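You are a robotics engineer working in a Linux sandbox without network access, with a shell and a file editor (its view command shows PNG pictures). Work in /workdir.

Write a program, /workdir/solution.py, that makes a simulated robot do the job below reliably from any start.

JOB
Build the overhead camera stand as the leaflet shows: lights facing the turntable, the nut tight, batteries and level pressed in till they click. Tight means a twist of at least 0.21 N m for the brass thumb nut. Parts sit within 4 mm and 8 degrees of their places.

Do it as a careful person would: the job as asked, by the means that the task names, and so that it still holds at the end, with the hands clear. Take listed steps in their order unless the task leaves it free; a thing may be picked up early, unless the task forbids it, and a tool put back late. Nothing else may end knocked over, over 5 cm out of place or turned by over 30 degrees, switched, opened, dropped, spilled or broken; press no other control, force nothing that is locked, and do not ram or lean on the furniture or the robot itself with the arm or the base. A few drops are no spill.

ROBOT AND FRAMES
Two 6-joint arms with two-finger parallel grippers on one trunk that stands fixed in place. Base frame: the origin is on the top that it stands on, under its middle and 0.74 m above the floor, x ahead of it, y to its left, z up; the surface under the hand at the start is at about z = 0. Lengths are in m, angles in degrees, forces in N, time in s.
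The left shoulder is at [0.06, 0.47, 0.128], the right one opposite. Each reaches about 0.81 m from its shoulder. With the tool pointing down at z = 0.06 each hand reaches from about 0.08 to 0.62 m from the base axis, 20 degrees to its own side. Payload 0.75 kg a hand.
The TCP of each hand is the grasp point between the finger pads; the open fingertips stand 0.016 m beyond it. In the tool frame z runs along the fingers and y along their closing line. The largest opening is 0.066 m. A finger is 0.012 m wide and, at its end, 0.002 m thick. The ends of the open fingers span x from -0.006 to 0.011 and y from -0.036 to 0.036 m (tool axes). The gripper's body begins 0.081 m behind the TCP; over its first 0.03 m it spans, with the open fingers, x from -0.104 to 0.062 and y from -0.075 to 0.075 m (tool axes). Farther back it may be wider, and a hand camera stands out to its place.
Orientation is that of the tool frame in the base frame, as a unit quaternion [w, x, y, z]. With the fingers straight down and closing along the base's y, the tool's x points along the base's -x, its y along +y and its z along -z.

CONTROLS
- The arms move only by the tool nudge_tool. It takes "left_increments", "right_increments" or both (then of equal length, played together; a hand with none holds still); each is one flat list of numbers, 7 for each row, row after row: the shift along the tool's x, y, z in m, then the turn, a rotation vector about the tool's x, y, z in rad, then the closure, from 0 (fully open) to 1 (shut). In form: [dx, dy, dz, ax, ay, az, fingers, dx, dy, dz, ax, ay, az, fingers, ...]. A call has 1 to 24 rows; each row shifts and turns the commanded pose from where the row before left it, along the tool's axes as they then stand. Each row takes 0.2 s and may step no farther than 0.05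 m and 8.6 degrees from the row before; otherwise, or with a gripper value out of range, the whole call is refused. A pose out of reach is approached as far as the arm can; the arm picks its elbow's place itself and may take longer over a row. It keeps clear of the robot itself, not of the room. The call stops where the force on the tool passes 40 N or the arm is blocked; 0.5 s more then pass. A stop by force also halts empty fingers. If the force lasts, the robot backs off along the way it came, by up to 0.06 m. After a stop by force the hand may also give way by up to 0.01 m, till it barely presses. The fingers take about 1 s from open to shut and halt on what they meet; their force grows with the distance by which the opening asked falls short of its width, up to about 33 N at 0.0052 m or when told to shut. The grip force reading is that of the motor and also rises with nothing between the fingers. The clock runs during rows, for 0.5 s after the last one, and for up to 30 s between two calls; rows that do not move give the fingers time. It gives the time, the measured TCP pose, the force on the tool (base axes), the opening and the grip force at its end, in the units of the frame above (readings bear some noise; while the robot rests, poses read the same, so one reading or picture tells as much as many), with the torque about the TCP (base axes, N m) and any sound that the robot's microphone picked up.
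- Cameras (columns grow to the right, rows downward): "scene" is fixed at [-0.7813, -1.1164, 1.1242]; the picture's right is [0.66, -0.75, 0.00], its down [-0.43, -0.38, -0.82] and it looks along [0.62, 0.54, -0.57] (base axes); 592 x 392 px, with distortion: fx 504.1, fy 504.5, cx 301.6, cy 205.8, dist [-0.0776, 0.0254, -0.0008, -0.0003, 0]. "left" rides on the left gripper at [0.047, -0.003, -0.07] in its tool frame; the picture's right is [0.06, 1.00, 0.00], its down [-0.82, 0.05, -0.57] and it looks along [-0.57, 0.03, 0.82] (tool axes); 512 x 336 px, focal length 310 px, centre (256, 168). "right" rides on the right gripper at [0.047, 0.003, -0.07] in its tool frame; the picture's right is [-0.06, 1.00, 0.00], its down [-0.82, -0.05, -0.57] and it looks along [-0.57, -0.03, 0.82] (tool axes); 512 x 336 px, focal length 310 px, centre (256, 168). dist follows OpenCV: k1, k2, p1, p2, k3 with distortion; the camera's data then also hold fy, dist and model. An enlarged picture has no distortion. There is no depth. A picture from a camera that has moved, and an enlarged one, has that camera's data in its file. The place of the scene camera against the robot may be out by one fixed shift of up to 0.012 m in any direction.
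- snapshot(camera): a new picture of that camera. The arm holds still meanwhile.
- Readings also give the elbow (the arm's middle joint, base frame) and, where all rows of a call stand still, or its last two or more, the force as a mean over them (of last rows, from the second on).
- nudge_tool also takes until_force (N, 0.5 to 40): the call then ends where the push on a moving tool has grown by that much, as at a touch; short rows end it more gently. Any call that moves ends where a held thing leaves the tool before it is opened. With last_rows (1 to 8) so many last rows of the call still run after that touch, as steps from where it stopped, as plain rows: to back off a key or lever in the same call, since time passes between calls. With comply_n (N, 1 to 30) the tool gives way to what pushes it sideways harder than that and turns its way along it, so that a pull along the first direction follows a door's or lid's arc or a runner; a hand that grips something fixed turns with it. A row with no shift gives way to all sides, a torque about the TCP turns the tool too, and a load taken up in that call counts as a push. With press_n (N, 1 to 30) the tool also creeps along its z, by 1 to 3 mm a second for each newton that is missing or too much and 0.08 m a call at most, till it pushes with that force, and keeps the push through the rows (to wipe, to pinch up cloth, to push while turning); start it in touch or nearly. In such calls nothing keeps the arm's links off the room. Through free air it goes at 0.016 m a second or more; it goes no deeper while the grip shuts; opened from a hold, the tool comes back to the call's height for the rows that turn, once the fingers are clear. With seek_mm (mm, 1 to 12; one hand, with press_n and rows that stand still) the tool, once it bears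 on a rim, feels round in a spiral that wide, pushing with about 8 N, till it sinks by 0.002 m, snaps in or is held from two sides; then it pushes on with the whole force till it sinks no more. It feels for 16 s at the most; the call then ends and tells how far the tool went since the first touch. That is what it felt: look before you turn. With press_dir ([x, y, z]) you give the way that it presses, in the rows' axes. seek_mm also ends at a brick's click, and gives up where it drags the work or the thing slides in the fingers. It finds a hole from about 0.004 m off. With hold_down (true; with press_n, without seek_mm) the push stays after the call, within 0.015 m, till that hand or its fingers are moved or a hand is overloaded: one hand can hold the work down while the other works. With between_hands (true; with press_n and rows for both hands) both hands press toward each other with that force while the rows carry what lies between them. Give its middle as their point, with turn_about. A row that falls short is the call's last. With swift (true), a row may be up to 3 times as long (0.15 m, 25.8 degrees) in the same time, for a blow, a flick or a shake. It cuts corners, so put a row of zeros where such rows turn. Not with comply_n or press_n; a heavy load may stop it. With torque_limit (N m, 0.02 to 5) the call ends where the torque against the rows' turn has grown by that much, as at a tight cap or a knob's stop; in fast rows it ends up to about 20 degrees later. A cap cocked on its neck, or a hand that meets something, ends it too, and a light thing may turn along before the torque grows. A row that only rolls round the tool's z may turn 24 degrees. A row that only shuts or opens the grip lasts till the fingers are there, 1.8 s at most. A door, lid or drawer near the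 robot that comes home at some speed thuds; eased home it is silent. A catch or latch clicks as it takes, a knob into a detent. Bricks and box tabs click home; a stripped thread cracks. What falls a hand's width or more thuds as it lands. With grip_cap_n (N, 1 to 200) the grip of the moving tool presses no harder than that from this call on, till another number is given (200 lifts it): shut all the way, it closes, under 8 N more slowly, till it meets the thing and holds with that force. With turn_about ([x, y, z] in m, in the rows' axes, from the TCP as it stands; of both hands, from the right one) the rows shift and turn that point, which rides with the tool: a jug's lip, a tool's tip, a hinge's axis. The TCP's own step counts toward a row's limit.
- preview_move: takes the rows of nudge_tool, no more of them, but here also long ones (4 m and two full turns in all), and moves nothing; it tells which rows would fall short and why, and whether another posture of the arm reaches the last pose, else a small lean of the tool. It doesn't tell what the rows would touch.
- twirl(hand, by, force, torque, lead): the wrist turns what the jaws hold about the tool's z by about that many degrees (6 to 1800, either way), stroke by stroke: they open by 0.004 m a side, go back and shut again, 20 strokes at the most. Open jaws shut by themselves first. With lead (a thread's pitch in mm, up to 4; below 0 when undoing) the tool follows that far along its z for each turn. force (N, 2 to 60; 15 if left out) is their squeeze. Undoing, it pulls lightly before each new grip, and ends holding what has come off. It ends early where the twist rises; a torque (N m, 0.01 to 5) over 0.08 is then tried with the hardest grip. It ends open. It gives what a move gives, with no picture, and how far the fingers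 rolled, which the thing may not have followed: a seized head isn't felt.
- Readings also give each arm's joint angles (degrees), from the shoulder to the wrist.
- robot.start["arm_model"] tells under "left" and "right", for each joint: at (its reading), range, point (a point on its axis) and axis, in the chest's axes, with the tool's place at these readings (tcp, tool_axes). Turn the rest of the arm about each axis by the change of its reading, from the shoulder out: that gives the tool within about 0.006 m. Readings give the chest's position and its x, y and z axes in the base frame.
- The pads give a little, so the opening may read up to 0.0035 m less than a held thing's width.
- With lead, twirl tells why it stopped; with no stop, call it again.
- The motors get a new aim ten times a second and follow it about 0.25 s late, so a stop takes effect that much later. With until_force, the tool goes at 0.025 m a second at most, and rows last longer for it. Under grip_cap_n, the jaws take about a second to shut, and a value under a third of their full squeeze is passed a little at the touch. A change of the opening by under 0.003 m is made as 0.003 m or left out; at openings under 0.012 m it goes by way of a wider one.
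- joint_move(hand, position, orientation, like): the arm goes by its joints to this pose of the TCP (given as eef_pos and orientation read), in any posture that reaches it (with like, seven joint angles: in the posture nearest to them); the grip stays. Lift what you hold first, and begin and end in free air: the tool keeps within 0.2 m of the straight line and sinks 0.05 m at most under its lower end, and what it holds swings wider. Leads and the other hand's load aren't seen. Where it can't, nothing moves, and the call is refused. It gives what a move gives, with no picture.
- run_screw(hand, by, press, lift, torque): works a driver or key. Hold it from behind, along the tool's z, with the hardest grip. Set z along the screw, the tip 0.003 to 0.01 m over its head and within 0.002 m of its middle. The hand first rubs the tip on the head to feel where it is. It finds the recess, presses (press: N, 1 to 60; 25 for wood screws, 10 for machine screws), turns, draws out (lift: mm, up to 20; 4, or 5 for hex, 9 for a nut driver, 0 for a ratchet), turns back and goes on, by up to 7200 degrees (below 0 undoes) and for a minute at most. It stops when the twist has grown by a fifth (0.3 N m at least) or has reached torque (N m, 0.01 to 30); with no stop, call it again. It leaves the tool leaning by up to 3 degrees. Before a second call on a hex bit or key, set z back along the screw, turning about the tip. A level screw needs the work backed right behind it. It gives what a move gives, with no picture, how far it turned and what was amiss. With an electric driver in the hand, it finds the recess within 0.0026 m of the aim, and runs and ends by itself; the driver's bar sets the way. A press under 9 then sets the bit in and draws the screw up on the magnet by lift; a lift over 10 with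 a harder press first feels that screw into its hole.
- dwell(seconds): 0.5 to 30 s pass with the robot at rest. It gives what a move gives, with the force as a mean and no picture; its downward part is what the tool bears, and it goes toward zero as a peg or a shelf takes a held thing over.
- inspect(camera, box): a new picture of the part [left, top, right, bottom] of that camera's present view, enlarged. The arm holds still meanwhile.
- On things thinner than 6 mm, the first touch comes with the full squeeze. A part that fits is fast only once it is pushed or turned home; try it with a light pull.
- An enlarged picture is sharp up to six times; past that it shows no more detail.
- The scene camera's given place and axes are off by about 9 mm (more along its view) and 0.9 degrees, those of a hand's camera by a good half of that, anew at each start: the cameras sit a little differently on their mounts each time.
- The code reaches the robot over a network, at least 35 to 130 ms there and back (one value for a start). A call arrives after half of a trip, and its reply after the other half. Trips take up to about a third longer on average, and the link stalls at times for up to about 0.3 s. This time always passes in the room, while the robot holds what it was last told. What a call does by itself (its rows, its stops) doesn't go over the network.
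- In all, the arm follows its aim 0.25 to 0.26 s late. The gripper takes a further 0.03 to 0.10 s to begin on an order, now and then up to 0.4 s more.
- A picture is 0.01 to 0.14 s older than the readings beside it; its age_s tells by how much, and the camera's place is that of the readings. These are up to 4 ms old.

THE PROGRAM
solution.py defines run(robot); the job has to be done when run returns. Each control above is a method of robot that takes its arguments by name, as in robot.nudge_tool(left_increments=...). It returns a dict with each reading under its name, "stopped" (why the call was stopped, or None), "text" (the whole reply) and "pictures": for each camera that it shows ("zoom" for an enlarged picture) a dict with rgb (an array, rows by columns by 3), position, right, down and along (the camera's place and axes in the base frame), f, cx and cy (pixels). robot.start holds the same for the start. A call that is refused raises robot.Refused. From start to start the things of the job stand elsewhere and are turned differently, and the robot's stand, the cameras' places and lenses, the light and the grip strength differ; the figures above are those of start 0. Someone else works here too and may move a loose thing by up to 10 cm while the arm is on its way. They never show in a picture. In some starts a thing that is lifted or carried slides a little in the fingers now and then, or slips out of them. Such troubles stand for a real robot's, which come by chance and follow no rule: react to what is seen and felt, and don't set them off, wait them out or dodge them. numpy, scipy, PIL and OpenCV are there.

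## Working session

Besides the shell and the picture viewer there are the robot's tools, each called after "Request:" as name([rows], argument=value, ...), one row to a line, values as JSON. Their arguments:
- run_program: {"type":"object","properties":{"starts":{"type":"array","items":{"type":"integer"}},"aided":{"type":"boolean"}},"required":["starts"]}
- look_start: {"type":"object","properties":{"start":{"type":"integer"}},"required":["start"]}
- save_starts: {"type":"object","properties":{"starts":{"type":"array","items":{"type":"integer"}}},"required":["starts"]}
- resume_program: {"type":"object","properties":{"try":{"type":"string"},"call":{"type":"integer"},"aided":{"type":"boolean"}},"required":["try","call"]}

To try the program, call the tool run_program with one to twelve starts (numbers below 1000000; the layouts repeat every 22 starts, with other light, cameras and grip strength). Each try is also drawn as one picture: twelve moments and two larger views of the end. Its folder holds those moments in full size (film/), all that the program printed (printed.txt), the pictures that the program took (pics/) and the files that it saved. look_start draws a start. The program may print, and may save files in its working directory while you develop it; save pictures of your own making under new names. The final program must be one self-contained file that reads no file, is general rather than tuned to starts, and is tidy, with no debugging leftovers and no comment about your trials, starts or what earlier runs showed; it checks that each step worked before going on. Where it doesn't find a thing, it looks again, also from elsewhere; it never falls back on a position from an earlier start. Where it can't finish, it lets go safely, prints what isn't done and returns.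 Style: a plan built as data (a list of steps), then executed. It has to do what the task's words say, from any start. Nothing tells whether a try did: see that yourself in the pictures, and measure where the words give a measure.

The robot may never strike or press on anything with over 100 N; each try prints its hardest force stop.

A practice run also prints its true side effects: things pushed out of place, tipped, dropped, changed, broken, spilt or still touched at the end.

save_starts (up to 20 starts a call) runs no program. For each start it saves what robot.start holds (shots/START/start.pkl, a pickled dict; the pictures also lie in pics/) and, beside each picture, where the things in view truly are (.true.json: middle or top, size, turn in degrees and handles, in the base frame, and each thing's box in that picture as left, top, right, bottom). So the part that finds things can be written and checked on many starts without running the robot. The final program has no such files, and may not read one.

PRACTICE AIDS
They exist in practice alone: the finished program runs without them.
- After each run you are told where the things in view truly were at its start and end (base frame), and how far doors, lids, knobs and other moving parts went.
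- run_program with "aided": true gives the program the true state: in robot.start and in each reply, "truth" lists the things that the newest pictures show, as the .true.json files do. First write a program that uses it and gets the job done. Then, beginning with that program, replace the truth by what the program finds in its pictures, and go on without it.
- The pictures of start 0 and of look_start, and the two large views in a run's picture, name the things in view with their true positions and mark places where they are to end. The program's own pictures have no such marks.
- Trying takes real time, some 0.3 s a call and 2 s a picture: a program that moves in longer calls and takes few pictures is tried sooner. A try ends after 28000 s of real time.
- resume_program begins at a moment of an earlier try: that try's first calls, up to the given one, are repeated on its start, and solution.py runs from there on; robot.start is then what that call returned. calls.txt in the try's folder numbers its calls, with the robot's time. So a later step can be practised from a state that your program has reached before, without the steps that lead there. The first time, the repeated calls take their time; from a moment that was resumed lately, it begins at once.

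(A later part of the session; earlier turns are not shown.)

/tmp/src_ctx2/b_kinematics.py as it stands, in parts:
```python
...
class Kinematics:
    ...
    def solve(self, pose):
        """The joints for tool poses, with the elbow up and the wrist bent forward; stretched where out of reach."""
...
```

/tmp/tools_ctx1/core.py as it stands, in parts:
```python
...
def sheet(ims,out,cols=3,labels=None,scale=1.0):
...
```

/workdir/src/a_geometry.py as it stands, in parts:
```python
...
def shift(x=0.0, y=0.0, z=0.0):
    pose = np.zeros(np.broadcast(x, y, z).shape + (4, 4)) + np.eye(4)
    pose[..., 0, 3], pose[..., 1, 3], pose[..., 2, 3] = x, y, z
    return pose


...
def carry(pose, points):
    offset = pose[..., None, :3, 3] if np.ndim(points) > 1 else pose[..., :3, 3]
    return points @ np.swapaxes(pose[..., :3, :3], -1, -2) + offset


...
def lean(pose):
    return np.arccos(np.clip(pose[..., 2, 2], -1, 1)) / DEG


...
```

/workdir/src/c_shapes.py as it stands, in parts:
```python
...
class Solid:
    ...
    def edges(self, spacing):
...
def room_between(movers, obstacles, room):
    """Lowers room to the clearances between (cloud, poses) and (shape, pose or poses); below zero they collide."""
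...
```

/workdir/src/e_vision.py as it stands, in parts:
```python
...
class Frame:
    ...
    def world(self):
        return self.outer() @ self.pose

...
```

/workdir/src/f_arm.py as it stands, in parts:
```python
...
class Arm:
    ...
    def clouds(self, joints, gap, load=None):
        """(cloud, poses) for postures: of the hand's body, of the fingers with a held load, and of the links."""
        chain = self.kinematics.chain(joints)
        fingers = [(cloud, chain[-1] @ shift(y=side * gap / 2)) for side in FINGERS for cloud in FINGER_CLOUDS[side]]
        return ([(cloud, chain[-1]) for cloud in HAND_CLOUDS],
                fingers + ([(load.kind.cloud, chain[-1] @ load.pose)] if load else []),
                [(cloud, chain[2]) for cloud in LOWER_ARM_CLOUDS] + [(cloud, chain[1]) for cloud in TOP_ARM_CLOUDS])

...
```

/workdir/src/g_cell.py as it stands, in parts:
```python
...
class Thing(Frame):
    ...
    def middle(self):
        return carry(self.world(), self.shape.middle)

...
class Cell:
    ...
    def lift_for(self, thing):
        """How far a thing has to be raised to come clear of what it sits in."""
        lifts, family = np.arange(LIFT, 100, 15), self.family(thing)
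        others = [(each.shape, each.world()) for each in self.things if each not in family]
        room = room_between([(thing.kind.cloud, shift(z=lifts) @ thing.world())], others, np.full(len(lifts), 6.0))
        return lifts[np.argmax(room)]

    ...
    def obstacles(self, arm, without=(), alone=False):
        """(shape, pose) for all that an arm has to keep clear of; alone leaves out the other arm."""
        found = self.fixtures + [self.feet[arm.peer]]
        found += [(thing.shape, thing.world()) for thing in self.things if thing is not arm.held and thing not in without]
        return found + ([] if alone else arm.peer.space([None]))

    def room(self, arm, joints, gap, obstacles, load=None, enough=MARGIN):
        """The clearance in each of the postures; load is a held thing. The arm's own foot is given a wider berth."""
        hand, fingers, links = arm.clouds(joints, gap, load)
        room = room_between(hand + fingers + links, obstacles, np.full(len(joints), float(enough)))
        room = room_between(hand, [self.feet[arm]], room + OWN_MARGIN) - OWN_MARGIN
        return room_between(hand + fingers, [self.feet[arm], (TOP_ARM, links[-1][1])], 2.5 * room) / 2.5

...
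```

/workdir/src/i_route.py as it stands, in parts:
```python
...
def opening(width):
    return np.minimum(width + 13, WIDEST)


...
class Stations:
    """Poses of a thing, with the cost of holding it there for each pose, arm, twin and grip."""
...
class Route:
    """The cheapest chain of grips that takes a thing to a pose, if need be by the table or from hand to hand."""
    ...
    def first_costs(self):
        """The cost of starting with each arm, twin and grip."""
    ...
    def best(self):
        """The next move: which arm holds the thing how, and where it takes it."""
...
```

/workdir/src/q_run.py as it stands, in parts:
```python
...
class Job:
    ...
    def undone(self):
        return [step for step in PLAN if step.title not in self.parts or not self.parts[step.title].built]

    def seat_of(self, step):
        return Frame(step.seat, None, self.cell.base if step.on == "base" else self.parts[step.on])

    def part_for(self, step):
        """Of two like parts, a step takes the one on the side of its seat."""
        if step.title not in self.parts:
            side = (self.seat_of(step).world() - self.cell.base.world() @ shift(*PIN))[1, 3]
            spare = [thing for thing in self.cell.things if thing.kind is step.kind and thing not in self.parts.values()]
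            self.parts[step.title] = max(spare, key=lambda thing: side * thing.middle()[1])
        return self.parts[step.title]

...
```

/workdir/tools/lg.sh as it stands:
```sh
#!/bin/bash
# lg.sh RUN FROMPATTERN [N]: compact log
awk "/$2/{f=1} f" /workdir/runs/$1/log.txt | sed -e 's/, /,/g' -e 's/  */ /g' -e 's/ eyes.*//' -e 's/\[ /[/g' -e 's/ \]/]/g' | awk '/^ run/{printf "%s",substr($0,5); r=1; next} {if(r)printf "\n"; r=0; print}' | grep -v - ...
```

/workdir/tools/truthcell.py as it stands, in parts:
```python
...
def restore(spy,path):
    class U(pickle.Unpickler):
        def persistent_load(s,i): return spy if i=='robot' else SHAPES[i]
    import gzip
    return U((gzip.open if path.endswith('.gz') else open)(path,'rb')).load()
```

```bash
cd /workdir; python3 tools/sm.py 031 44 46 47 48 49 2>&1 | cut -c1-420; cat tools/harness.py
```

```text
== 44 
 left post: l>seat DROP@lift[92] L1 F(z46 0/0 e6,1,-0) l>seat ok 
 right post: l>seat DROP@lift[93] L2 F(z46 1/0 e5,2,-0) l>seat ok 
 left light: l>seat DROP@lift[70] L3 F(z25 0/0 e5,3,-0) l>seat ok 
 right light: l>table DROP@way[115] L4 F(z28 90/90 e7,2,-0) l>air r>seat ok 
 left diffuser: r>seat DROP@way[156] L5 F(z2 90/2 e15,6,36) T<no way to take daylight diffuser to its place bring best> T<no way to take daylight diffuser to its place bring best> L6 F(z3 80/2 e8,-2,35) T<no way to take daylight diffuser to its place bring best> T<no way to take daylight diffuser to its place bring best> T<no way to take daylight diffuser to its place bring best> T<no way to take daylight diffuser to
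 right diffuser: r>seat DROP@lift[85] L8 F(z41 118/62 e10,3,1) r>seat ok 
 left battery: l>seat DROP@way[172] L9 F(z7 90/90 e4,2,-0) l>seat push snap ok 
 right battery: l>table DROP@way[108] L10- L11 F(z7 90/90 e7,-0,-0) l>table r>seat push snap ok END real 2218 cpu 261
   TRUE lpost -0,-1,0/2 rpost 1,1,0/2 lligh -4,-1,0/6 rligh 5,1,0/6 rdiff 7,0,3/6 rbatt 6,0,-2/174
== 46 
 left post: l>seat DROP@way[119] L1 F(z70 0/0 e5,-3,-0) l>seat ok 
 right post: l>seat DROP@lift[91] L2 F(z45 1/0 e4,-4,1) l>seat ok 
 left light: l>seat DROP@way[146] L3 F(z28 90/90 e4,-2,-0) l>air r>seat ok 
 right light: l>seat DROP@lift[70] L4 F(z25 0/0 e4,-3,-0) l>seat ok 
 left diffuser: r>air DROP@way[154] L5 F(z2 90/90 e0,-2,-0) T<no way to take daylight diffuser to its place bring best> T<no way to take daylight diffuser to its place bring best> L6 F(z2 90/90 e-0,-2,-0) T<no way to take daylight diffuser to its place bring best> T<no way to take daylight diffuser to its place bring best> T<no way to take daylight diffuser to its place bring best> T<no way to take daylight diffuser 
 right diffuser: r>seat DROP@way[170] L8 F(z2 90/90 e-0,-4,-0) T<no way to take daylight diffuser to its place bring best> T<no way to take daylight diffuser to its place bring best> L9 F(z2 90/90 e2,-3,-0) T<no way to take daylight diffuser to its place bring best> T<no way to take daylight diffuser to its place bring best> T<no way to take daylight diffuser to its place bring best> T<no way to take daylight diffuse
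 left battery: l>seat DROP@way[119] L11 F(z13 76/77 e5,-2,0) l>seat push snap ok 
 right battery: l>table DROP@way[110] L12 F(z7 90/90 e3,-2,-0) l>seat push snap ok END real 2171 cpu 277
   TRUE lpost -0,-1,0/2 rpost 2,1,0/2 lligh -4,-1,0/6 rligh 5,1,0/6 lbatt -5,-1,-2/6 rbatt 6,1,-2/6
== 47 
 turntable: r>seat DROP@way[94] L1 F(z14 0/0 e-10,-2,-0) r>seat ok 
 white card: r>seat DROP@way[103] L2 F(z2 90/90 e-11,-2,-0) r>seat ok 
 black card: r>seat DROP@way[138] L3 F(z2 90/90 e-12,-2,-0) r>air l>seat ok 
 column: l>seat DROP@lift[143] L4 F(z99 0/0 e-8,-4,1) l>seat ok 
 arm: l>seat DROP@way[255] L5 F(z14 11/10 e-10,-3,0) l>seat ok 
 nut: r>seat DROP@lift[53] L6 F(z8 0/0 e-10,-2,-0) r>seat ok 
 camera: r>seat DROP@way[242] L7 F(z19 90/90 e-11,-4,-0) r>seat ok 
 level: r>seat DROP@way[207] L8 F(z8 180/180 e-11,-3,-0) T<no way to take bubble level to its place bring best> T<no way to take bubble level to its place bring best> L9 F(z8 180/180 e-11,-3,-0) T<no way to take bubble level to its place bring best> T<no way to take bubble level to its place bring best> T<no way to take bubble level to its place bring best> T<no way to take bubble level to its place bring best> L10 F
   TRUE turn -0,-1,0/0 wcard -3,3,-0/6 bcard 1,4,-0/6 colu -0,-1,0/1 arm -1,-2,-2/1 nut -1,-3,-0/1 came -2,-3,-2/1
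== 48 
 left post: l>seat DROP@lift[93] L1 F(z46 0/0 e6,0,0) l>seat ok 
 right post: l>seat DROP@way[150] L2 F(z6 90/90 e6,-0,-0) l>air r>seat ok 
 left light: l>seat DROP@way[118] L3 F(z25 180/180 e7,-1,-0) l>air r>air l>seat ok 
 right light: l>seat DROP@way[95] L4 F(z25 0/0 e5,0,-0) l>seat ok 
 left diffuser: l>seat DROP@way[205] L5 F(z2 90/90 e7,2,-0) l>seat ok 
 right diffuser: r>seat DROP@lift[83] L6 F(z42 60/60 e2,-0,1) r>seat ok 
 left battery: T<no way to take light battery to its place bring best> T<no way to take light battery to its place bring best> T<no way to take light battery to its place bring best> L7 F(z7 90/90 e5,-0,-0) T<no way to take light battery to its place bring best> T<no way to take light battery to its place bring best> T<no way to take light battery to its place bring best> T<no way to take light battery to its place b
 right battery: l>table DROP@lift[51] L9 F(z7 90/90 e163,214,-0) l>table l>seat push snap ok END real 2283 cpu 257
   TRUE lpost 0,0,0/0 rpost 1,0,0/2 lligh 0,0,0/0 rligh 4,0,0/6 ldiff -1,0,1/0 rdiff 7,-1,3/6
== 49 
 turntable: r>seat DROP@lift[59] L1 F(z14 0/0 e3,1,-0) r>seat ok 
 white card: r>seat DROP@way[112] L2 F(z2 90/90 e5,4,-0) r>seat ok 
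 black card: r>seat DROP@way[116] L3 F(z5 90/90 e3,3,3) T<no way to take black bounce card to its place bring best> T<no way to take black bounce card to its place bring best> L4 F(z8 90/90 e3,4,0) T<no way to take black bounce card to its place bring best> T<no way to take black bounce card to its place bring best> T<no way to take black bounce card to its place bring best> T<no way to take black bounce card to its 
 column: l>seat DROP@lift[144] L6 F(z99 1/0 e-4,4,1) l>seat ok 
 arm: l>seat DROP@way[258] L7 F(z9 0/0 e0,1,-0) T<no way to take camera arm to its place bring best> T<no way to take camera arm to its place bring best> L8 F(z9 0/0 e0,1,-0) T<no way to take camera arm to its place bring best> T<no way to take camera arm to its place bring best> T<no way to take camera arm to its place bring best> T<no way to take camera arm to its place bring best> L9 F(z9 0/0 e0,1,-0) T<no way to 
 nut: r>seat T<brass thumb nut is not where it was bring take> L10- L11 F(z8 0/0 e3,3,-0) r>seat DROP@way[93] L12- L13 F(z8 0/0 e3,5,-0) r>seat ok END real 2687 cpu 288
   TRUE turn -1,-1,0/0 wcard 1,-0,0/180 bcard 2,3,-0/6 colu 1,-0,0/0 nut 1,-0,-2/0
"""dev harness: logging robot, picture sheets, checkpoints"""
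import sys,time,os,gzip,traceback,resource; sys.path.insert(0,'/workdir/tools')
import core
from truthcell import *
LOG=open('log.txt','w')
def log(*a): print(*a,file=LOG,flush=True)
class Spy:
    def __init__(s,robot,calls=0): s.robot=robot; s.start=robot.start; s.n=calls; s.last=robot.start; s.truths=[robot.start.get('truth') or []]; s.t=robot.start['t']
    def __getattr__(s,name):
        f=getattr(s.robot,name)
        if not callable(f) or name=='Refused': return f
        def call(**k):
            r=f(**k); s.n+=1
            if r.get('truth'): s.truths.append(r['truth'])
            if 't' in r and 'left_eef_pos' in r:
                s.last=r; s.t=r['t']
                extra=[l for l in r['text'].split('\n') if not any(l.startswith(p) for p in('t:','left_','right_','chest'))]
                if r['stopped'] or any(w in r['text'] for w in('sound','short','heard','commanded')): log('   !',s.n,name,r['stopped'],'|'.join(extra)[:400])
            return r
        return call
_see=core.Cell.see; COUNT=[0]; SAVE=[True]
def see(self,pictures,wanted,fresh=()):
    with gzip.open(f'see{COUNT[0]+1:03d}.pkl.gz','wb',1) as f: P(f).dump((self,pictures,wanted,fresh))
    t=time.time(); before={th:th.pose.copy() for th in wanted}; S=_see(self,pictures,wanted,fresh); COUNT[0]+=1
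    txt=' '.join('%s %.2f/%d d%s'%(th.name.split()[-1],*support_of(th,S),np.round(step_of(inverse(before[th])@th.pose),1).tolist()) for th in wanted if support_of(th,S)[1]>30)
    log('   see',COUNT[0],'%.1fs'%(time.time()-t),txt,'eyes',[np.round(step_of(inverse(p.eye.parent.expected)@p.eye.parent.pose),1).tolist() for p in pictures])
    if SAVE[0]: sheet([(255*(p.rgb/255.)**.6).astype(np.uint8) for p in pictures]+[overlay(p,S,1) for p in pictures],f'./see{COUNT[0]:03d}.jpg',len(pictures))
    return S
core.Cell.see=see
_settle=core.Arm.settle
def settle(self,start,pose,tip,*a):
    n=self.robot.n; r=_settle(self,start,pose,tip,*a)
    log('   settle',self.hand,self.robot.n-n,'calls miss',carry(self.frame.pose,tip)-carry(pose,tip),'ang %.2f'%gap_between(self.frame.pose,pose)[1],'bias',self.bias,'fric',self.friction); return r
core.Arm.settle=settle
def traced(cls,name):
    f=getattr(cls,name)
    def g(self,*a):
        r=f(self,*a); R=self.arm.robot.last
        log('  ',name,'call',self.arm.robot.n,'off',self.offset().round(1),'F',R[self.arm.hand+'_wrist_force'],'gap %.1f'%self.arm.gap); return r
    setattr(cls,name,g)
_press=core.Arm.press
def press(self,tip):
    f=self.follow; s=self.frame.pose
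    def follow(*a,**k):
        r=f(*a,**k); log('      push',(carry(self.frame.pose,tip)-carry(s,tip)).round(1),self.force,'gap %.1f'%self.gap); return r
    self.follow=follow
    try: r=_press(self,tip)
    finally: del self.follow
    log('   pressed',self.clicks); return r
core.Arm.press=press
for n in 'look line_up wiggle enter lower release'.split(): traced(core.Fitting,n)
_take=core.take
def take(cell,m,th):
    log('  take',th.name,m.arm.hand,'to',m.to,'tilt %.0f'%(180-lean(th.world()@m.grip)),'pad',carry(m.grip,PAD).round(0),'call',cell.robot.n); _take(cell,m,th); log('  took gap',m.arm.gap)
core.take=take
_ri=core.Arm.run_in
def run_in(self,start,end,*a):
    r=_ri(self,start,end,*a); log('      run',(carry(self.frame.pose,PAD)-carry(end,PAD)).round(1)); return r
core.Arm.run_in=run_in
def checkpoint(spy,name,state):
    with open(f'cp_{name}.pkl','wb') as f: P(f).dump(state)
    log('== checkpoint',name,'call',spy.n,'t',spy.t)
_stroke=core.stroke
def stroke(arm,axis,length,earlier):
    f=arm.follow; rows=[]
    def follow(*a,**k):
        r=f(*a,**k); rows.append('%.2f'%(arm.torque+np.cross((arm.frame.pose-axis)[:3,3]/1000,arm.force))[2]); return r
    arm.follow=follow
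    try: r=_stroke(arm,axis,length,earlier)
    finally: del arm.follow
    log('  stroke',arm.hand,length,'tilt %.0f'%(180-lean(arm.frame.pose)),'z %.1f'%axis[2,3],'->',r[0],'peak %.2f'%r[1],'gap %.1f'%arm.gap,' '.join(rows)); return r
core.stroke=stroke

def true_of(cell,th):
    """distance to the nearest true thing of that name in the newest truth"""
    for T in cell.robot.truths[::-1][:3]:
        c=[t for t in T if t['name']==th.name]
        if c:
            t=min(c,key=lambda t:np.linalg.norm(np.array(t['centre'])*1000-th.middle()))
            return 'true %s tilt %s yaw %s'%((np.array(t['centre'])*1000-th.middle()).round(1),t.get('tilt'),t.get('yaw'))
    return 'no truth'
def true_state(job):
    '''true offsets of built parts from their nominal places on the true base'''
    Ts=job.cell.robot.truths[::-1]; b=next((t for T in Ts for t in T if t['name']=='stand base'),None)
    if not b: return ''
    B=shift(b['centre'][0]*1000,b['centre'][1]*1000,0)@turn('z',b['yaw']); nom={'base':B}; out=[]
    for st in PLAN:
        nom[st.title]=nom[st.on]@st.seat
        if st.title not in job.parts: continue
        c=carry(nom[st.title],st.kind.shape.middle)
        t=next((t for T in Ts[:6] for t in T if t['name']==st.kind.name and np.linalg.norm(np.array(t['centre'])*1000-c)<40),None)
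        if t: out.append('%s %s/%d'%(''.join(w[:1] if i==0 and ' ' in st.title else w[:4] for i,w in enumerate(st.title.split())),','.join('%.0f'%v for v in (np.array(t['centre'])*1000-c)@B[:3,:3]),t['tilt']))
    return ' '.join(out)
_co=core.Job.carry_out
def carry_out(self,step):
    checkpoint(self.cell.robot,step.title.replace(' ','_')+'_%d'%self.cell.robot.n,self)
    log('##',step.title,'real %.0f cpu %.0f mem %d'%(time.time()-T0,time.process_time(),resource.getrusage(0).ru_maxrss/1000)); _co(self,step)
    th=self.parts[step.title]; log('  BUILT',step.title,step_of(inverse(th.expected)@th.pose).round(1),true_of(self.cell,th)); log('  TRUE',true_state(self))
core.Job.carry_out=carry_out
_mend=core.mend
def mend(cell,trouble,suspect):
    log('  TROUBLE',trouble,'<',' '.join(f.name for f in traceback.extract_tb(trouble.__traceback__) if 'harness' not in f.filename))
    checkpoint(cell.robot,'mend_%d'%cell.robot.n,(JOB[0],trouble.thing if isinstance(trouble,Missing) else None)); _mend(cell,trouble,suspect)
core.mend=mend
_ph=core.push_home
def push_home(cell,th,h): log('  push_home',th.name,'height %.1f'%h); _ph(cell,th,h)
core.push_home=push_home
_find=core.find
def find(cell,th,centre,*a):
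    log('  find',th.name,np.round(centre),'call',cell.robot.n); _find(cell,th,centre,*a)
    log('  FOUND',th.middle().round(),'lean %.0f'%lean(th.pose),true_of(cell,th),'call',cell.robot.n)
core.find=find
_locate=core.locate; LOC=[0]
def locate(cell,th,ev,spot,rests,need,tumbled=False):
    if tumbled:
        LOC[0]+=1
        with gzip.open(f'loc{LOC[0]:03d}.pkl.gz','wb',1) as f: P(f).dump((cell,th,[e.picture for e in ev],spot,rests,cell.robot.truths[-3:]))
    r=_locate(cell,th,ev,spot,rests,need,tumbled)
    if tumbled:
        pics=[e.picture for e in ev]; S=cell.sightings(pics,cell.family(th)); log('   locate',LOC[0],th.name,spot.round(),r)
        sheet([(255*(p.rgb/255.)**.6).astype(np.uint8) for p in pics]+[overlay(p,S,1) for p in pics],f'./loc{LOC[0]:03d}.jpg',len(pics))
    return r
core.locate=locate
_ts=core.take_stock
def take_stock(cell,pictures):
    with gzip.open('stock.pkl.gz','wb',1) as f: P(f).dump((cell,pictures))
    log('cal',[a.offsets for a in cell.arms],'table',np.array(cell.table)); _ts(cell,pictures)
    T=merge(cell.robot.truths); cell.robot.truths.append(T); log('stock',' '.join('%s %s'%(t.name.split()[-1],true_of(cell,t).split(' tilt')[0][5:]) for t in cell.things))
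core.take_stock=take_stock
T0=time.time(); JOB=[None]
_ji=core.Job.__init__
def init(self,robot): _ji(self,robot); JOB[0]=self
core.Job.__init__=init
def dev_run(robot):
    try: core.run(Spy(robot))
    except Exception: log(traceback.format_exc()); print(traceback.format_exc()[-600:])
    log('END real %.0f cpu %.0f'%(time.time()-T0,time.process_time()))
def dev_resume(robot,path,calls):
    spy=Spy(robot,calls); job=restore(spy,path); missing=None; mending=isinstance(job,tuple)
    if mending: job,missing=job
    JOB[0]=job
    try:
        if mending: _mend(job.cell,Missing(missing) if missing else Trouble('resumed'),None)
        job.work()
    except Exception: log(traceback.format_exc()); print(traceback.format_exc()[-600:])
    job.stand_clear(); print([s.title for s in job.undone()]); log('END')

DROPS={}   # kind name -> 'lift' | 'way' (dev only: lets the thing fall to practise the recovery)
def fall(arm,why):
    th=arm.held; log('  DEVDROP',th.name,why,th.middle().round(),'call',arm.robot.n)
    arm.set_jaws(min(arm.gap+14,66)); arm.send([arm.aim]*3); JOB[0].cell.lose(th); arm.held=None; raise Trouble('dev drop')
def due(): 
    u=JOB[0].undone(); return u[0].title if u else None
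_take2=core.take
def take2(cell,m,th):
    _take2(cell,m,th)
    if DROPS.get(due())=='lift': del DROPS[due()]; fall(m.arm,'lift')
core.take=take2
_ta=core.Cell.travel_alone
def travel_alone(self,arm,goal,way=None):
    if arm.held and isinstance(DROPS.get(due()),float):
        way=self.way(arm,goal) if way is None else way
        if way is not None:
            share=DROPS.pop(due()); pts=np.vstack([arm.joints(),way]); s=np.r_[0,np.cumsum(np.abs(np.diff(pts,axis=0)).max(1))]; at=share*s[-1]
            arm.move([*pts[1:][s[1:]<at],np.array([np.interp(at,s,c) for c in pts.T])]); fall(arm,'way')
    return _ta(self,arm,goal,way)
core.Cell.travel_alone=travel_alone
_work=core.Job.work
def work_on(self):
    """dev: skips a step that fails, with all that depends on it"""
    for _ in range(5):
        try: return _work(self)
        except Exception as e:
            log('  FAILURE',traceback.format_exc()[-700:] if not isinstance(e,Failure) else e); print('FAILURE',str(e)[:100])
            if not self.undone(): return
            gone={self.undone()[0].title}
            for s in core.PLAN:
                if s.on in gone or (s.title in('camera','level') and 'arm' in gone): gone.add(s.title)
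            core.PLAN=[s for s in core.PLAN if s.title not in gone]; log('  SKIP',gone)
            self.cell.lost.clear(); self.cell.shunned=[]; self.stand_clear(); self.cell.lost.clear()
core.Job.work=work_on
```

```bash
cd /workdir; cat tools/truthcell.py | head -60; cat tools/core.py | head -40; for k in 44 45 46 47 48 49 51 53; do echo == $k; grep -E "checkpoint mend|TROUBLE no way|FOUND" runs/031_start$k/log.txt | grep -A1 "TROUBLE no way" | grep -v "^--" | paste - - | awk '{print $6,$7,$8,$(NF-4)}' | awk '!s[$1$2]++'; done
```

```text
"""dev: build a Cell from truth lists"""
import sys; sys.path.insert(0,'/workdir/tools')
from core import *
KINDS={k.name:k for k in list(globals().values()) if isinstance(k,Kind)}
class FakeRobot:
    def __init__(s,start): s.start=start
def merge(lists):
    T=[]
    for L in lists:
        for t in L:
            if not any(u['name']==t['name'] and np.linalg.norm(np.subtract(u['centre'],t['centre']))<.01 for u in T): T.append(t)
    return T
def saved_truth(k): return merge([json.load(open(f))['things'] for f in glob.glob(f'/workdir/shots/{k}/pics/*.true.json')])
def truth_pose(t):
    kind=KINDS[t['name']]; c=np.array(t['centre'])*1000; R=turn('z',t['yaw']+(180 if kind in(LIGHT,BRACKET) else 0))
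    if kind is BATTERY and t['tilt']>45: R=R@LYING
    m=kind.shape.middle.copy()
    if kind is BASE: m[2]=30.5
    return shift(*c)@R@shift(*-m)
def fill(cell,T):
    by=lambda n:[t for t in T if t['name']==n]
    def add(kind,pose,parent=None):
        th=Thing(kind,pose)
        if parent: th.anchor(pose,spread((1,1,.3,1.5,1.5,2)),parent)
        else: th.lie_at(pose)
        cell.things.append(th); return th
    for t in T:
        k=KINDS.get(t['name'])
        if k in(BASE,TURNTABLE,LIGHT,BATTERY,BRACKET,NUT,CAMERA,LEVEL):
            P=truth_pose(t); P[2,3]=k.resting(np.block([[P[:3,:3],np.zeros((3,1))],[np.zeros(3),1]]))[2,3] if k is not BASE else 0
            th=add(k,P)
            if k is BASE: cell.base=th
    p=[np.array(t['centre'][:2])*1000 for t in by('light post')]; d=p[1]-p[0]
    block=add(BLOCK,shift(*(p[0]+p[1])/2)@turn('z',np.degrees(np.arctan2(d[1],d[0]))))
    for k,x in((POST,-55),(COLUMN,0),(POST,55)): add(k,shift(x,0,6),block)
    b=by('black bounce card')[0]; c=np.array(b['centre'][:2])*1000; d=c-np.array(by('daylight diffuser')[0]['centre'][:2])*1000
    R=turn('z',b['yaw']); R=R if R[:2,1]@d>0 else R@turn('z',180)
    rack=add(RACK,shift(*c)@R@shift(y=-66))
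    for k,y in((DIFFUSER,-66),(DIFFUSER,-22),(WHITE_CARD,22),(BLACK_CARD,66)): add(k,shift(0,y,6),rack)

Picture.__getstate__=lambda s:{k:v for k,v in s.__dict__.items() if k not in('smooth','distances')}
Picture.arm=None; Thing.rested=NOWHERE
SHAPES={'S'+k.name:k.shape for k in KINDS.values()}; SHAPES.update({'K'+k.name:k for k in KINDS.values()})
SHAPES.update(HAND=HAND,LOWER=LOWER_ARM,TOP=TOP_ARM,FOOT=FOOT,MAST=MAST,F1=FINGERS[1],F2=FINGERS[-1]); IDS={id(v):k for k,v in SHAPES.items()}
class P(pickle.Pickler):
    def persistent_id(s,o): return 'robot' if type(o).__name__=='Spy' else IDS.get(id(o))
def restore(spy,path):
    class U(pickle.Unpickler):
        def persistent_load(s,i): return spy if i=='robot' else SHAPES[i]
    import gzip
    return U((gzip.open if path.endswith('.gz') else open)(path,'rb')).load()
"""dev: load src modules (a..upto) into one namespace"""
import glob, os, pickle, sys, json
import numpy as np, cv2
from PIL import Image
np.set_printoptions(precision=2,suppress=True,linewidth=200)
for _f in sorted(glob.glob('/workdir/src/[a-z]_*.py')):
    exec(compile(open(_f).read(),_f,'exec'),globals())
def overlay(pic, sightings, scale=2, gamma=0.6, crop=None):
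    im=(255*(pic.rgb/255.)**gamma).astype(np.uint8)
    im=cv2.resize(im,None,fx=scale,fy=scale,interpolation=cv2.INTER_CUBIC)
    cols=[(255,0,0),(0,255,0),(0,120,255),(255,255,0),(255,0,255),(0,255,255)]
    k=0
    for s in sightings:
        if s.picture is not pic or not s.fitted: continue
        t=s.find_trace(sightings)
        for u,v in t.pixel:
            x,y=int((u+.5)*scale),int((v+.5)*scale)
            im[y:y+1,x:x+1]=cols[k%6]
            if scale>=2: im[y:y+2,x:x+2]=cols[k%6]
        k+=1
    return im
def sheet(ims,out,cols=3,labels=None,scale=1.0):
    h=max(i.shape[0] for i in ims); w=max(i.shape[1] for i in ims)
    M=np.zeros((h*((len(ims)+cols-1)//cols),w*cols,3),np.uint8)
    for k,i in enumerate(ims):
        i=np.ascontiguousarray(i).copy()
        if labels: cv2.putText(i,str(labels[k]),(4,16),cv2.FONT_HERSHEY_SIMPLEX,0.5,(255,255,0),1,cv2.LINE_AA)
        M[(k//cols)*h:(k//cols)*h+i.shape[0],(k%cols)*w:(k%cols)*w+i.shape[1]]=i
    if scale!=1: M=cv2.resize(M,None,fx=scale,fy=scale,interpolation=cv2.INTER_AREA)
    Image.fromarray(M).save(out if '/' in out else '/workdir/pics/'+out)
== 44
the daylight diffuser mend_390
== 45
the turntable to mend_83
== 46
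the daylight diffuser mend_392
== 47
the bubble level mend_983
== 48
the light battery mend_600
== 49
the black bounce mend_248
the camera arm mend_455
== 51
the white bounce mend_291
the camera column mend_841
== 53
```

```bash
cd /workdir; cat > tools/why.py <<'E'
"""why.py CP..: what the Route thinks at a checkpoint, with a top view"""
import sys; sys.path.insert(0,'/workdir/tools')
from truthcell import *
import time
def topview(cell,mark=None):
    im=np.full((560,800,3),255,np.uint8); px=lambda p:np.c_[400-p[:,1]*.55,470-p[:,0]*.55].astype(np.int32)
    x0,x1,y0,y1=cell.table; cv2.polylines(im,[px(np.array([[x0,y0],[x0,y1],[x1,y1],[x1,y0]]))],True,(0,0,0))
    for shape,pose,col in [(t.shape,t.world(),(255,0,0) if t is mark else (0,0,255)) for t in cell.things]+[(s,p,(0,150,0)) for s,p in list(cell.feet.values())+cell.fixtures[-1:]]:
        for u,v in px(carry(pose,shape.edges.point)):
            if 0<=u<800 and 0<=v<560: im[v,u]=col
    return im
def load(path):
    job=restore(None,path); return job[0] if isinstance(job,tuple) else job
if __name__=='__main__':
    ims=[]
    for path in sys.argv[1:]:
        job=load(path); cell=job.cell; step=job.undone()[0] if len(job.undone())<17 else None
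        import core
        cands=[s for s in job.undone() if s.title in job.parts]; step=cands[-1] if cands else job.undone()[0]
        th=job.part_for(step); seat=job.seat_of(step).world(); cell.shunned=[]
        t=time.time(); r=Route(cell,th,seat,step.mouth+30,False); st=Stations(r,th.world()[None],cell.lift_for(th)); a=np.isfinite(st.cost[0]).sum((1,2)); f=r.first_costs()
        print(path.split('runs/')[-1],step.title,'at',th.middle().round(),'lean %.0f'%lean(th.world()),'lift',cell.lift_for(th),'reach',a,'free',np.isfinite(f).sum((1,2)),'seat',np.isfinite(r.seat.cost[0]).sum((1,2)),end=' ')
        try: m=r.best(); print('->',m.arm.hand,m.to,'%.1fs'%(time.time()-t))
        except Trouble as e: print('NO WAY','%.1fs'%(time.time()-t))
        ims.append(topview(cell,th))
    sheet(ims,'why.png',3,[p.split('runs/')[-1] for p in sys.argv[1:]],0.8)
E
export OMP_NUM_THREADS=1; python3 tools/why.py runs/031_start44/cp_mend_390.pkl runs/031_start45/cp_mend_83.pkl runs/031_start46/cp_mend_392.pkl runs/031_start47/cp_mend_983.pkl runs/031_start48/cp_mend_600.pkl runs/031_start49/cp_mend_248.pkl runs/031_start49/cp_mend_455.pkl runs/031_start51/cp_mend_291.pkl runs/031_start51/cp_mend_841.pkl
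```

```text
031_start44/cp_mend_390.pkl left diffuser at [ 262. -431.    2.] lean 90 lift 75.0 reach [ 0 60] free [0 0] seat [84 38] NO WAY 0.8s
031_start45/cp_mend_83.pkl turntable at [ 402. -366.   59.] lean 1 lift 45.0 reach [  0 229] free [0 0] seat [ 59 137] NO WAY 1.5s
031_start46/cp_mend_392.pkl left diffuser at [ 409. -270.    2.] lean 90 lift 45.0 reach [ 0 60] free [0 0] seat [116   8] NO WAY 0.6s
031_start47/cp_mend_983.pkl level at [ 487. -272.    8.] lean 180 lift 45.0 reach [  0 122] free [0 0] seat [40 82] NO WAY 0.8s
031_start48/cp_mend_600.pkl left battery at [204. 513.   7.] lean 90 lift 45.0 reach [48  0] free [0 0] seat [48  0] NO WAY 0.8s
031_start49/cp_mend_248.pkl black card at [ 389. -143.    5.] lean 90 lift 45.0 reach [ 0 60] free [0 0] seat [176  48] NO WAY 0.8s
031_start49/cp_mend_455.pkl arm at [126.   2.   9.] lean 0 lift 60.0 reach [24 22] free [0 0] seat [23  9] NO WAY 0.8s
031_start51/cp_mend_291.pkl white card at [ 711. -134.   31.] lean 85 lift 45.0 reach [0 0] free [0 0] seat [60  0] NO WAY 0.6s
031_start51/cp_mend_841.pkl column at [414.  62. 164.] lean 1 lift 45.0 reach [120  88] free [ 0 14] seat [80 54] -> right seat 0.2s
```

View /workdir/pics/why.png

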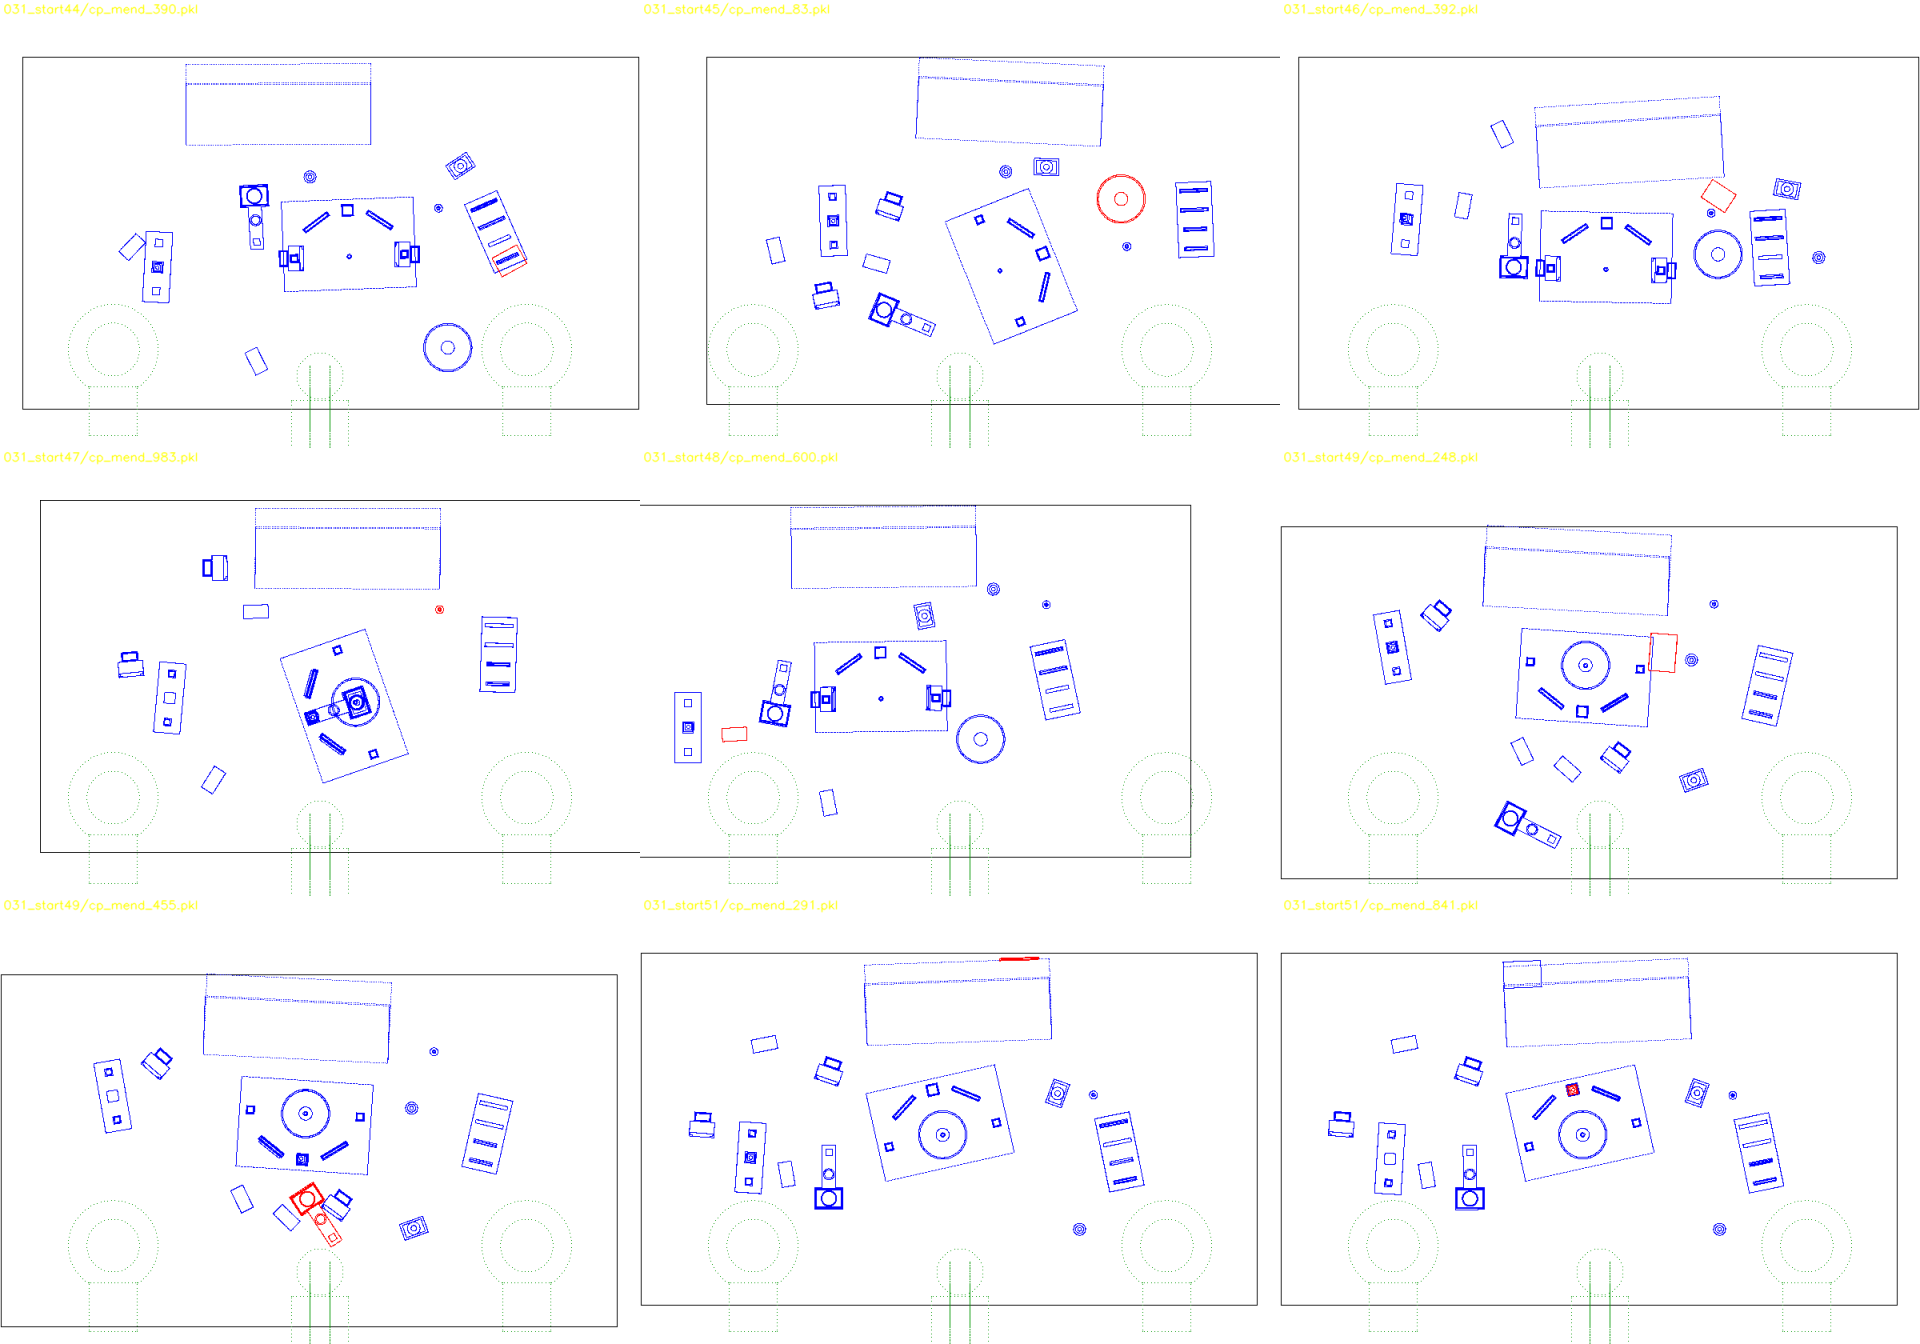

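```bash
cd /workdir; cat >> tools/why.py <<'E'
def limits(path):
    job=load(path); cell=job.cell; cands=[s for s in job.undone() if s.title in job.parts]; step=cands[-1] if cands else job.undone()[0]
    th=job.part_for(step); r=Route(cell,th,job.seat_of(step).world(),step.mouth+30,False); lift=cell.lift_for(th); st=Stations(r,th.world()[None],lift)
    print('==',path,step.title)
    for arm,cost in zip(cell.arms,st.cost[0]):
        fine=np.nonzero(np.isfinite(cost))
        if not len(fine[0]): continue
        names=['table','front','rwall','lwall','mast','peerfoot']+[t.name for t in cell.things if t is not th]+['self','own']
        obs=cell.obstacles(arm,[th],alone=True); R=[]
        for up,back,width,there in((0,0,0,1),(0,25,0,1),(0,50,66,0),(lift/2,0,0,0),(lift,0,0,0)):
            hands=shift(z=up)@st.hands(0)[fine]@shift(z=-back); gaps=opening(np.maximum(th.kind.widths[fine[1]],width)); J=arm.kinematics.solve(hands)
            own=cell.room(arm,J,gaps,[],enough=12)
            R.append([room_between(sum(arm.clouds(J,gaps),[]),[o],np.full(len(J),12.)) for o in obs+([(th.shape,th.world())] if there else [(th.shape,NOWHERE)])]+[own])
        R=np.array(R); worst=R.min((0,1))
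        for k in np.argsort(-worst)[:4]:
            per=R[:,:,k].min(0); H=st.hands(0)[fine][k]
            print('  ',arm.hand,'grip',fine[1][k],'w',th.kind.widths[fine[1][k]],'tilt %.0f'%(180-lean(H)),' '.join('%s %.1f@%d'%(names[j],per[j],R[:,j,k].argmin()) for j in np.argsort(per)[:3] if per[j]<8))
E
cat > /tmp/l.py <<'E'
import sys; sys.path.insert(0,'/workdir/tools')
from why import *
for p in sys.argv[1:]: limits(p)
E
export OMP_NUM_THREADS=1; python3 /tmp/l.py runs/031_start46/cp_mend_392.pkl runs/031_start47/cp_mend_983.pkl runs/031_start48/cp_mend_600.pkl runs/031_start49/cp_mend_248.pkl runs/031_start49/cp_mend_455.pkl; tools/lg.sh 031_start45 "## turntable" 40 200;  python3 tools/sm.py 031 45 50 51 53 | cut -c1-700
```

```text
== runs/031_start46/cp_mend_392.pkl left diffuser
   right grip 184 w 48 tilt 0 bubble level -0.3@0 table 1.4@0 black bounce card 4.5@0
   right grip 187 w 48 tilt 0 bubble level -0.3@0 table 1.4@0 black bounce card 4.5@0
   right grip 180 w 48 tilt 15 bubble level -1.3@0 table 1.5@0 self 6.4@0
   right grip 191 w 48 tilt 15 bubble level -1.3@0 table 1.5@0 self 6.4@0
== runs/031_start47/cp_mend_983.pkl level
   right grip 1 w 18 tilt 0 table -0.1@0 self 6.4@0
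   right grip 0 w 18 tilt 0 table -0.1@0 self 6.4@0
   right grip 1 w 18 tilt 0 table -0.1@0 leaflet 0.9@0 self 6.4@0
   right grip 0 w 18 tilt 0 table -0.1@0 leaflet 0.9@0 self 6.4@0
== runs/031_start48/cp_mend_600.pkl left battery
   left grip 15 w 30 tilt 15 own -10.4@0 camera column -9.2@3 table 3.5@0
   left grip 34 w 30 tilt 15 own -10.4@0 camera column -9.2@3 table 3.5@0
   left grip 33 w 30 tilt 30 camera column -11.0@2 table 2.6@0 self 6.4@0
   left grip 16 w 30 tilt 30 camera column -11.0@2 table 2.6@0 self 6.4@0
== runs/031_start49/cp_mend_248.pkl black card
   right grip 179 w 60 tilt 16 stand base -3.0@0 table 1.2@0 self 2.9@0
   right grip 192 w 60 tilt 16 stand base -3.0@0 table 1.2@0 self 2.9@0
   right grip 188 w 60 tilt 16 stand base -3.0@0 table 1.2@0 self 2.9@0
   right grip 177 w 60 tilt 16 stand base -3.0@0 table 1.2@0 self 2.9@0
== runs/031_start49/cp_mend_455.pkl arm
   left grip 27 w 30 tilt 15 panel light -6.1@0 table 2.2@0 self 4.4@0
   left grip 26 w 30 tilt 15 panel light -6.4@0 camera column -5.7@2 table 2.2@0
   left grip 73 w 30 tilt 0 mast -7.0@0 panel light -4.9@0 table 3.4@0
   left grip 72 w 30 tilt 0 panel light -7.1@0 mast -2.9@0 table 3.4@0
   right grip 27 w 30 tilt 15 panel light -6.1@0 table 2.2@0 self 4.4@0
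   right grip 26 w 30 tilt 15 panel light -6.4@0 camera column -5.7@2 table 2.2@0
   right grip 73 w 30 tilt 0 mast -7.0@0 panel light -4.9@0 table 3.4@0
   right grip 72 w 30 tilt 0 panel light -7.1@0 mast -2.9@0 table 3.4@0
## turntable real 351 cpu 51 mem 228
 take turntable right to seat tilt 0 pad [38. -38. 20.] call 67
 see 1 0.4s turntable 0.93/547 d[1.9,-1.7,-0.0,-0.1,0.1,0.0]
 [-1.2 -0.1 -2.] [1.3 -1.5 -0.4] [0.5 1.4 -1.4] [-0.2 0.2 0.1]
 see 2 0.4s turntable 0.93/443 d[0.2,0.1,0.0,-0.1,0.0,0.0]
 [0.1 -0. -1.7]
 took gap 2.1
 TROUBLE no way to take the turntable to its place < work carry_out put_in bring best chain
== checkpoint mend_83 call 83 t 194.3
== checkpoint turntable_84 call 84 t 204.5
## turntable real 425 cpu 62 mem 228
 TROUBLE no way to take the turntable to its place < work carry_out put_in bring best chain
== checkpoint mend_84 call 84 t 204.5
== checkpoint turntable_85 call 85 t 214.8
## turntable real 456 cpu 71 mem 228
 TROUBLE no way to take the turntable to its place < work carry_out put_in bring best chain
== checkpoint mend_85 call 85 t 214.8
 DEVDROP turntable way [407. -367. 61.] call 87
 TROUBLE dev drop < work mend lay_aside travel
== checkpoint mend_89 call 89 t 227.9
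 find turntable [408. -367. 61.] call 89
 locate 1 turntable [402. -366. 14.] True
 FOUND [406. -366. 14.] lean 0 true [-1.3 -3.1 -0.] tilt 0 yaw 44.0 call 96
== checkpoint turntable_96 call 96 t 239.8
## turntable real 506 cpu 87 mem 228
 take turntable right to seat tilt 0 pad [27. 46. 20.] call 96
 see 3 0.6s turntable 0.90/506 d[-0.1,-0.2,0.0,0.2,0.2,0.0]
 [-2.2 -0.8 -1.9] [1. -1.6 -0.2] [-0.4 0. -0.1]
 see 4 0.7s turntable 0.95/325 d[0.2,0.1,-0.0,0.1,0.0,-0.0]
 [0.2 0.1 0.5]
 took gap 3.2
 [-0.2 -0.4 -1.8]
 see 5 5.3s turntable 0.86/1722 d[1.2,-0.6,0.4,-0.5,0.3,-0.2] base 0.75/2214 d[-0.2,0.9,-0.0,-0.0,0.0,0.1]
 look call 118 off [2.1 -0.1 14.8 -0.3 0.2 0.2] F [0.0,-0.3,0.8] gap 3.2
 [0.6 -0.1 -0.6]
 [0.3 -0. 0.5]
 see 6 2.9s turntable 0.88/1831 d[-0.3,0.1,2.1,0.1,0.3,0.0] base 0.78/2173 d[0.1,-0.1,0.0,0.0,-0.0,-0.3]
 look call 127 off [-0.4 -0.2 1.8 -0.3 -0.1 0.1] F [0.1,0.9,1.0] gap 3.2
 lower call 128 off [-0.1 -0.6 1.4 -0.1 0.2 -0.3] F [-0.1,-1.7,7.1] gap 3.2
 see 7 3.1s turntable 0.91/2209 d[0.3,0.3,0.1,0.3,-0.2,0.0] base 0.80/2390 d[-0.1,-0.2,-0.0,-0.0,-0.0,0.2]
== 45 
 turntable: r>seat T<no way to take turntable to its place bring best> T<no way to take turntable to its place bring best> T<no way to take turntable to its place bring best> DROP@way[61] L1 F(z14 0/0 e-1,-3,-0) r>seat ok 
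 white card: r>seat DROP@way[140] L2 F(z30 90/90 e-3,-0,-0) r>seat ok 
 black card: r>seat DROP@way[112] L3 F(z2 90/90 e-2,-1,-0) r>air l>air T<no free way for left arm take travel> l>air T<no free way for left arm take travel> L4 F(z2 90/90 e-1,1,-0) l>air r>seat ok 
 column: l>seat DROP@way[168] L5 F(z10 90/90 e-1,-2,-0) r>seat ok 
 arm: r>seat DROP@lift[49] L6 F(z9 0/0 e-0,-2,-0) r>seat ok 
 nut: r>seat DROP@way[155] L7- L8- L9 F(z8 180/180 e-1,-1,-0) r>air l>seat ok 
 camera: r>seat DROP@way[245] L10 F(z19 90/90 e-2,-2,-0) r>table SLIP T<right arm was stopped held thing left tool travel travel_alone> L11 F(z19 90/90 e-2,-0,-0) r>seat ok 
 level: r>seat T<bubble level is not where it was bring take> L12 F(z8 0/0 e-1,-2,-0) r>seat DROP@way[203] L13- L14- L15- L16- L17- L18- L19 F(z9 90/91 e-4,-4,0) r>seat push STOP43 push STOP44 ok END real 3669 cpu 444
   TRUE turn 0,-1,0/0 wcard 18,17,0/69 bcard -0,-1,0/0 colu 0,-2,0/1 arm -0,-3,-2/1 nut 1,-3,-0/1 came -1,-2,-2/1 leve 0,-3,-2/179
== 50 
 left post: l>seat DROP@way[131] L1- L2- L3- L4- L5- L6- L7- L8- L9- L10- L11- L12- L13- L14- L15- L16- FAILURE the light post is nowhere to be seen 
 right post: l>seat DROP@way[185] L17- L18- L19- L20- L21- L22- L23- L24- L25- L26- L27- L28- L29- L30- L31- L32- L33- L34- L35- FAILURE the light post is nowhere to be seen END real 1086 cpu 169
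   
== 51 
 turntable: r>seat DROP@way[62] L1 F(z20 8/8 e2,1,-0) r>seat ok 
 white card: r>air DROP@lift[93] L2- L3- L4- L5- L6- L7- L8- L9- L10- L11- L12- L13- L14- L15- L16- L17- L18- L19- L20- L21- L22 F(z31 85/67 e-416,-214,19) T<no way to take white bounce card to its place bring best> T<no way to take white bounce card to its place bring best> L23- L24 F(z2 90/67 e-381,-525,48) T<no way to take white bounce card to its place bring best> T<no way to take white bounce card to its place bring best> T<no way to take white bounce card to its place bring best> T<no way to take white bounce card to its place bring best> L25 F(z2 90/67 e-381,-524,48) T<no way to take white bounce card to its place bring best> FAILURE too many troubles, the last: no way to take the whi
 black card: r>seat DROP@lift[93] L26 F(z48 69/69 e4,1,1) r>seat ok 
 column: l>seat DROP@way[201] L27- L28- L29- L30- L31- L32- L33- L34- L35- L36- L37 F(z40 90/90 e-5,6,0) l>seat T<column didn't stay in its seat work> l>seat T<column didn't stay in its seat work> L38 F(z129 1/179 e1,2,-24) l>seat T<column didn't stay in its seat work> l>seat T<column didn't stay in its seat work> l>seat T<column didn't stay in its seat work> l>seat T<column didn't stay in its seat work> L39 F(z119 2/179 e1,3,-14) l>seat T<no way to take camera column to its place bring best> FAILURE too many troubles, the last: no way to take the camera column  END real 2752 cpu 384
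   TRUE turn -0,-0,0/0 bcard -0,1,0/0
== 53 
 turntable: r>seat DROP@lift[58] L1 F(z14 0/0 e-0,-2,-0) r>seat ok 
 white card: r>seat DROP@way[139] L2 F(z10 84/84 e-0,-4,-2) r>seat ok 
 black card: r>seat DROP@way[105] L3 F(z2 90/90 e-2,-4,-0) r>seat ok 
 column: l>seat DROP@way[242] L4 F(z10 90/90 e8,-20,-0) l>table l>seat T<column didn't stay in its seat work> r>seat T<right arm can't reach there settle run_in> L5- L6- L7- L8- L9- L10- L11- L12- L13- L14- L15- L16- L17- L18- L19- L20- L21- L22- L23- FAILURE the camera column is nowhere to be seen END real 2034 cpu 243
   TRUE turn 0,0,0/0 wcard -3,3,-0/6 bcard 2,3,-0/6
```

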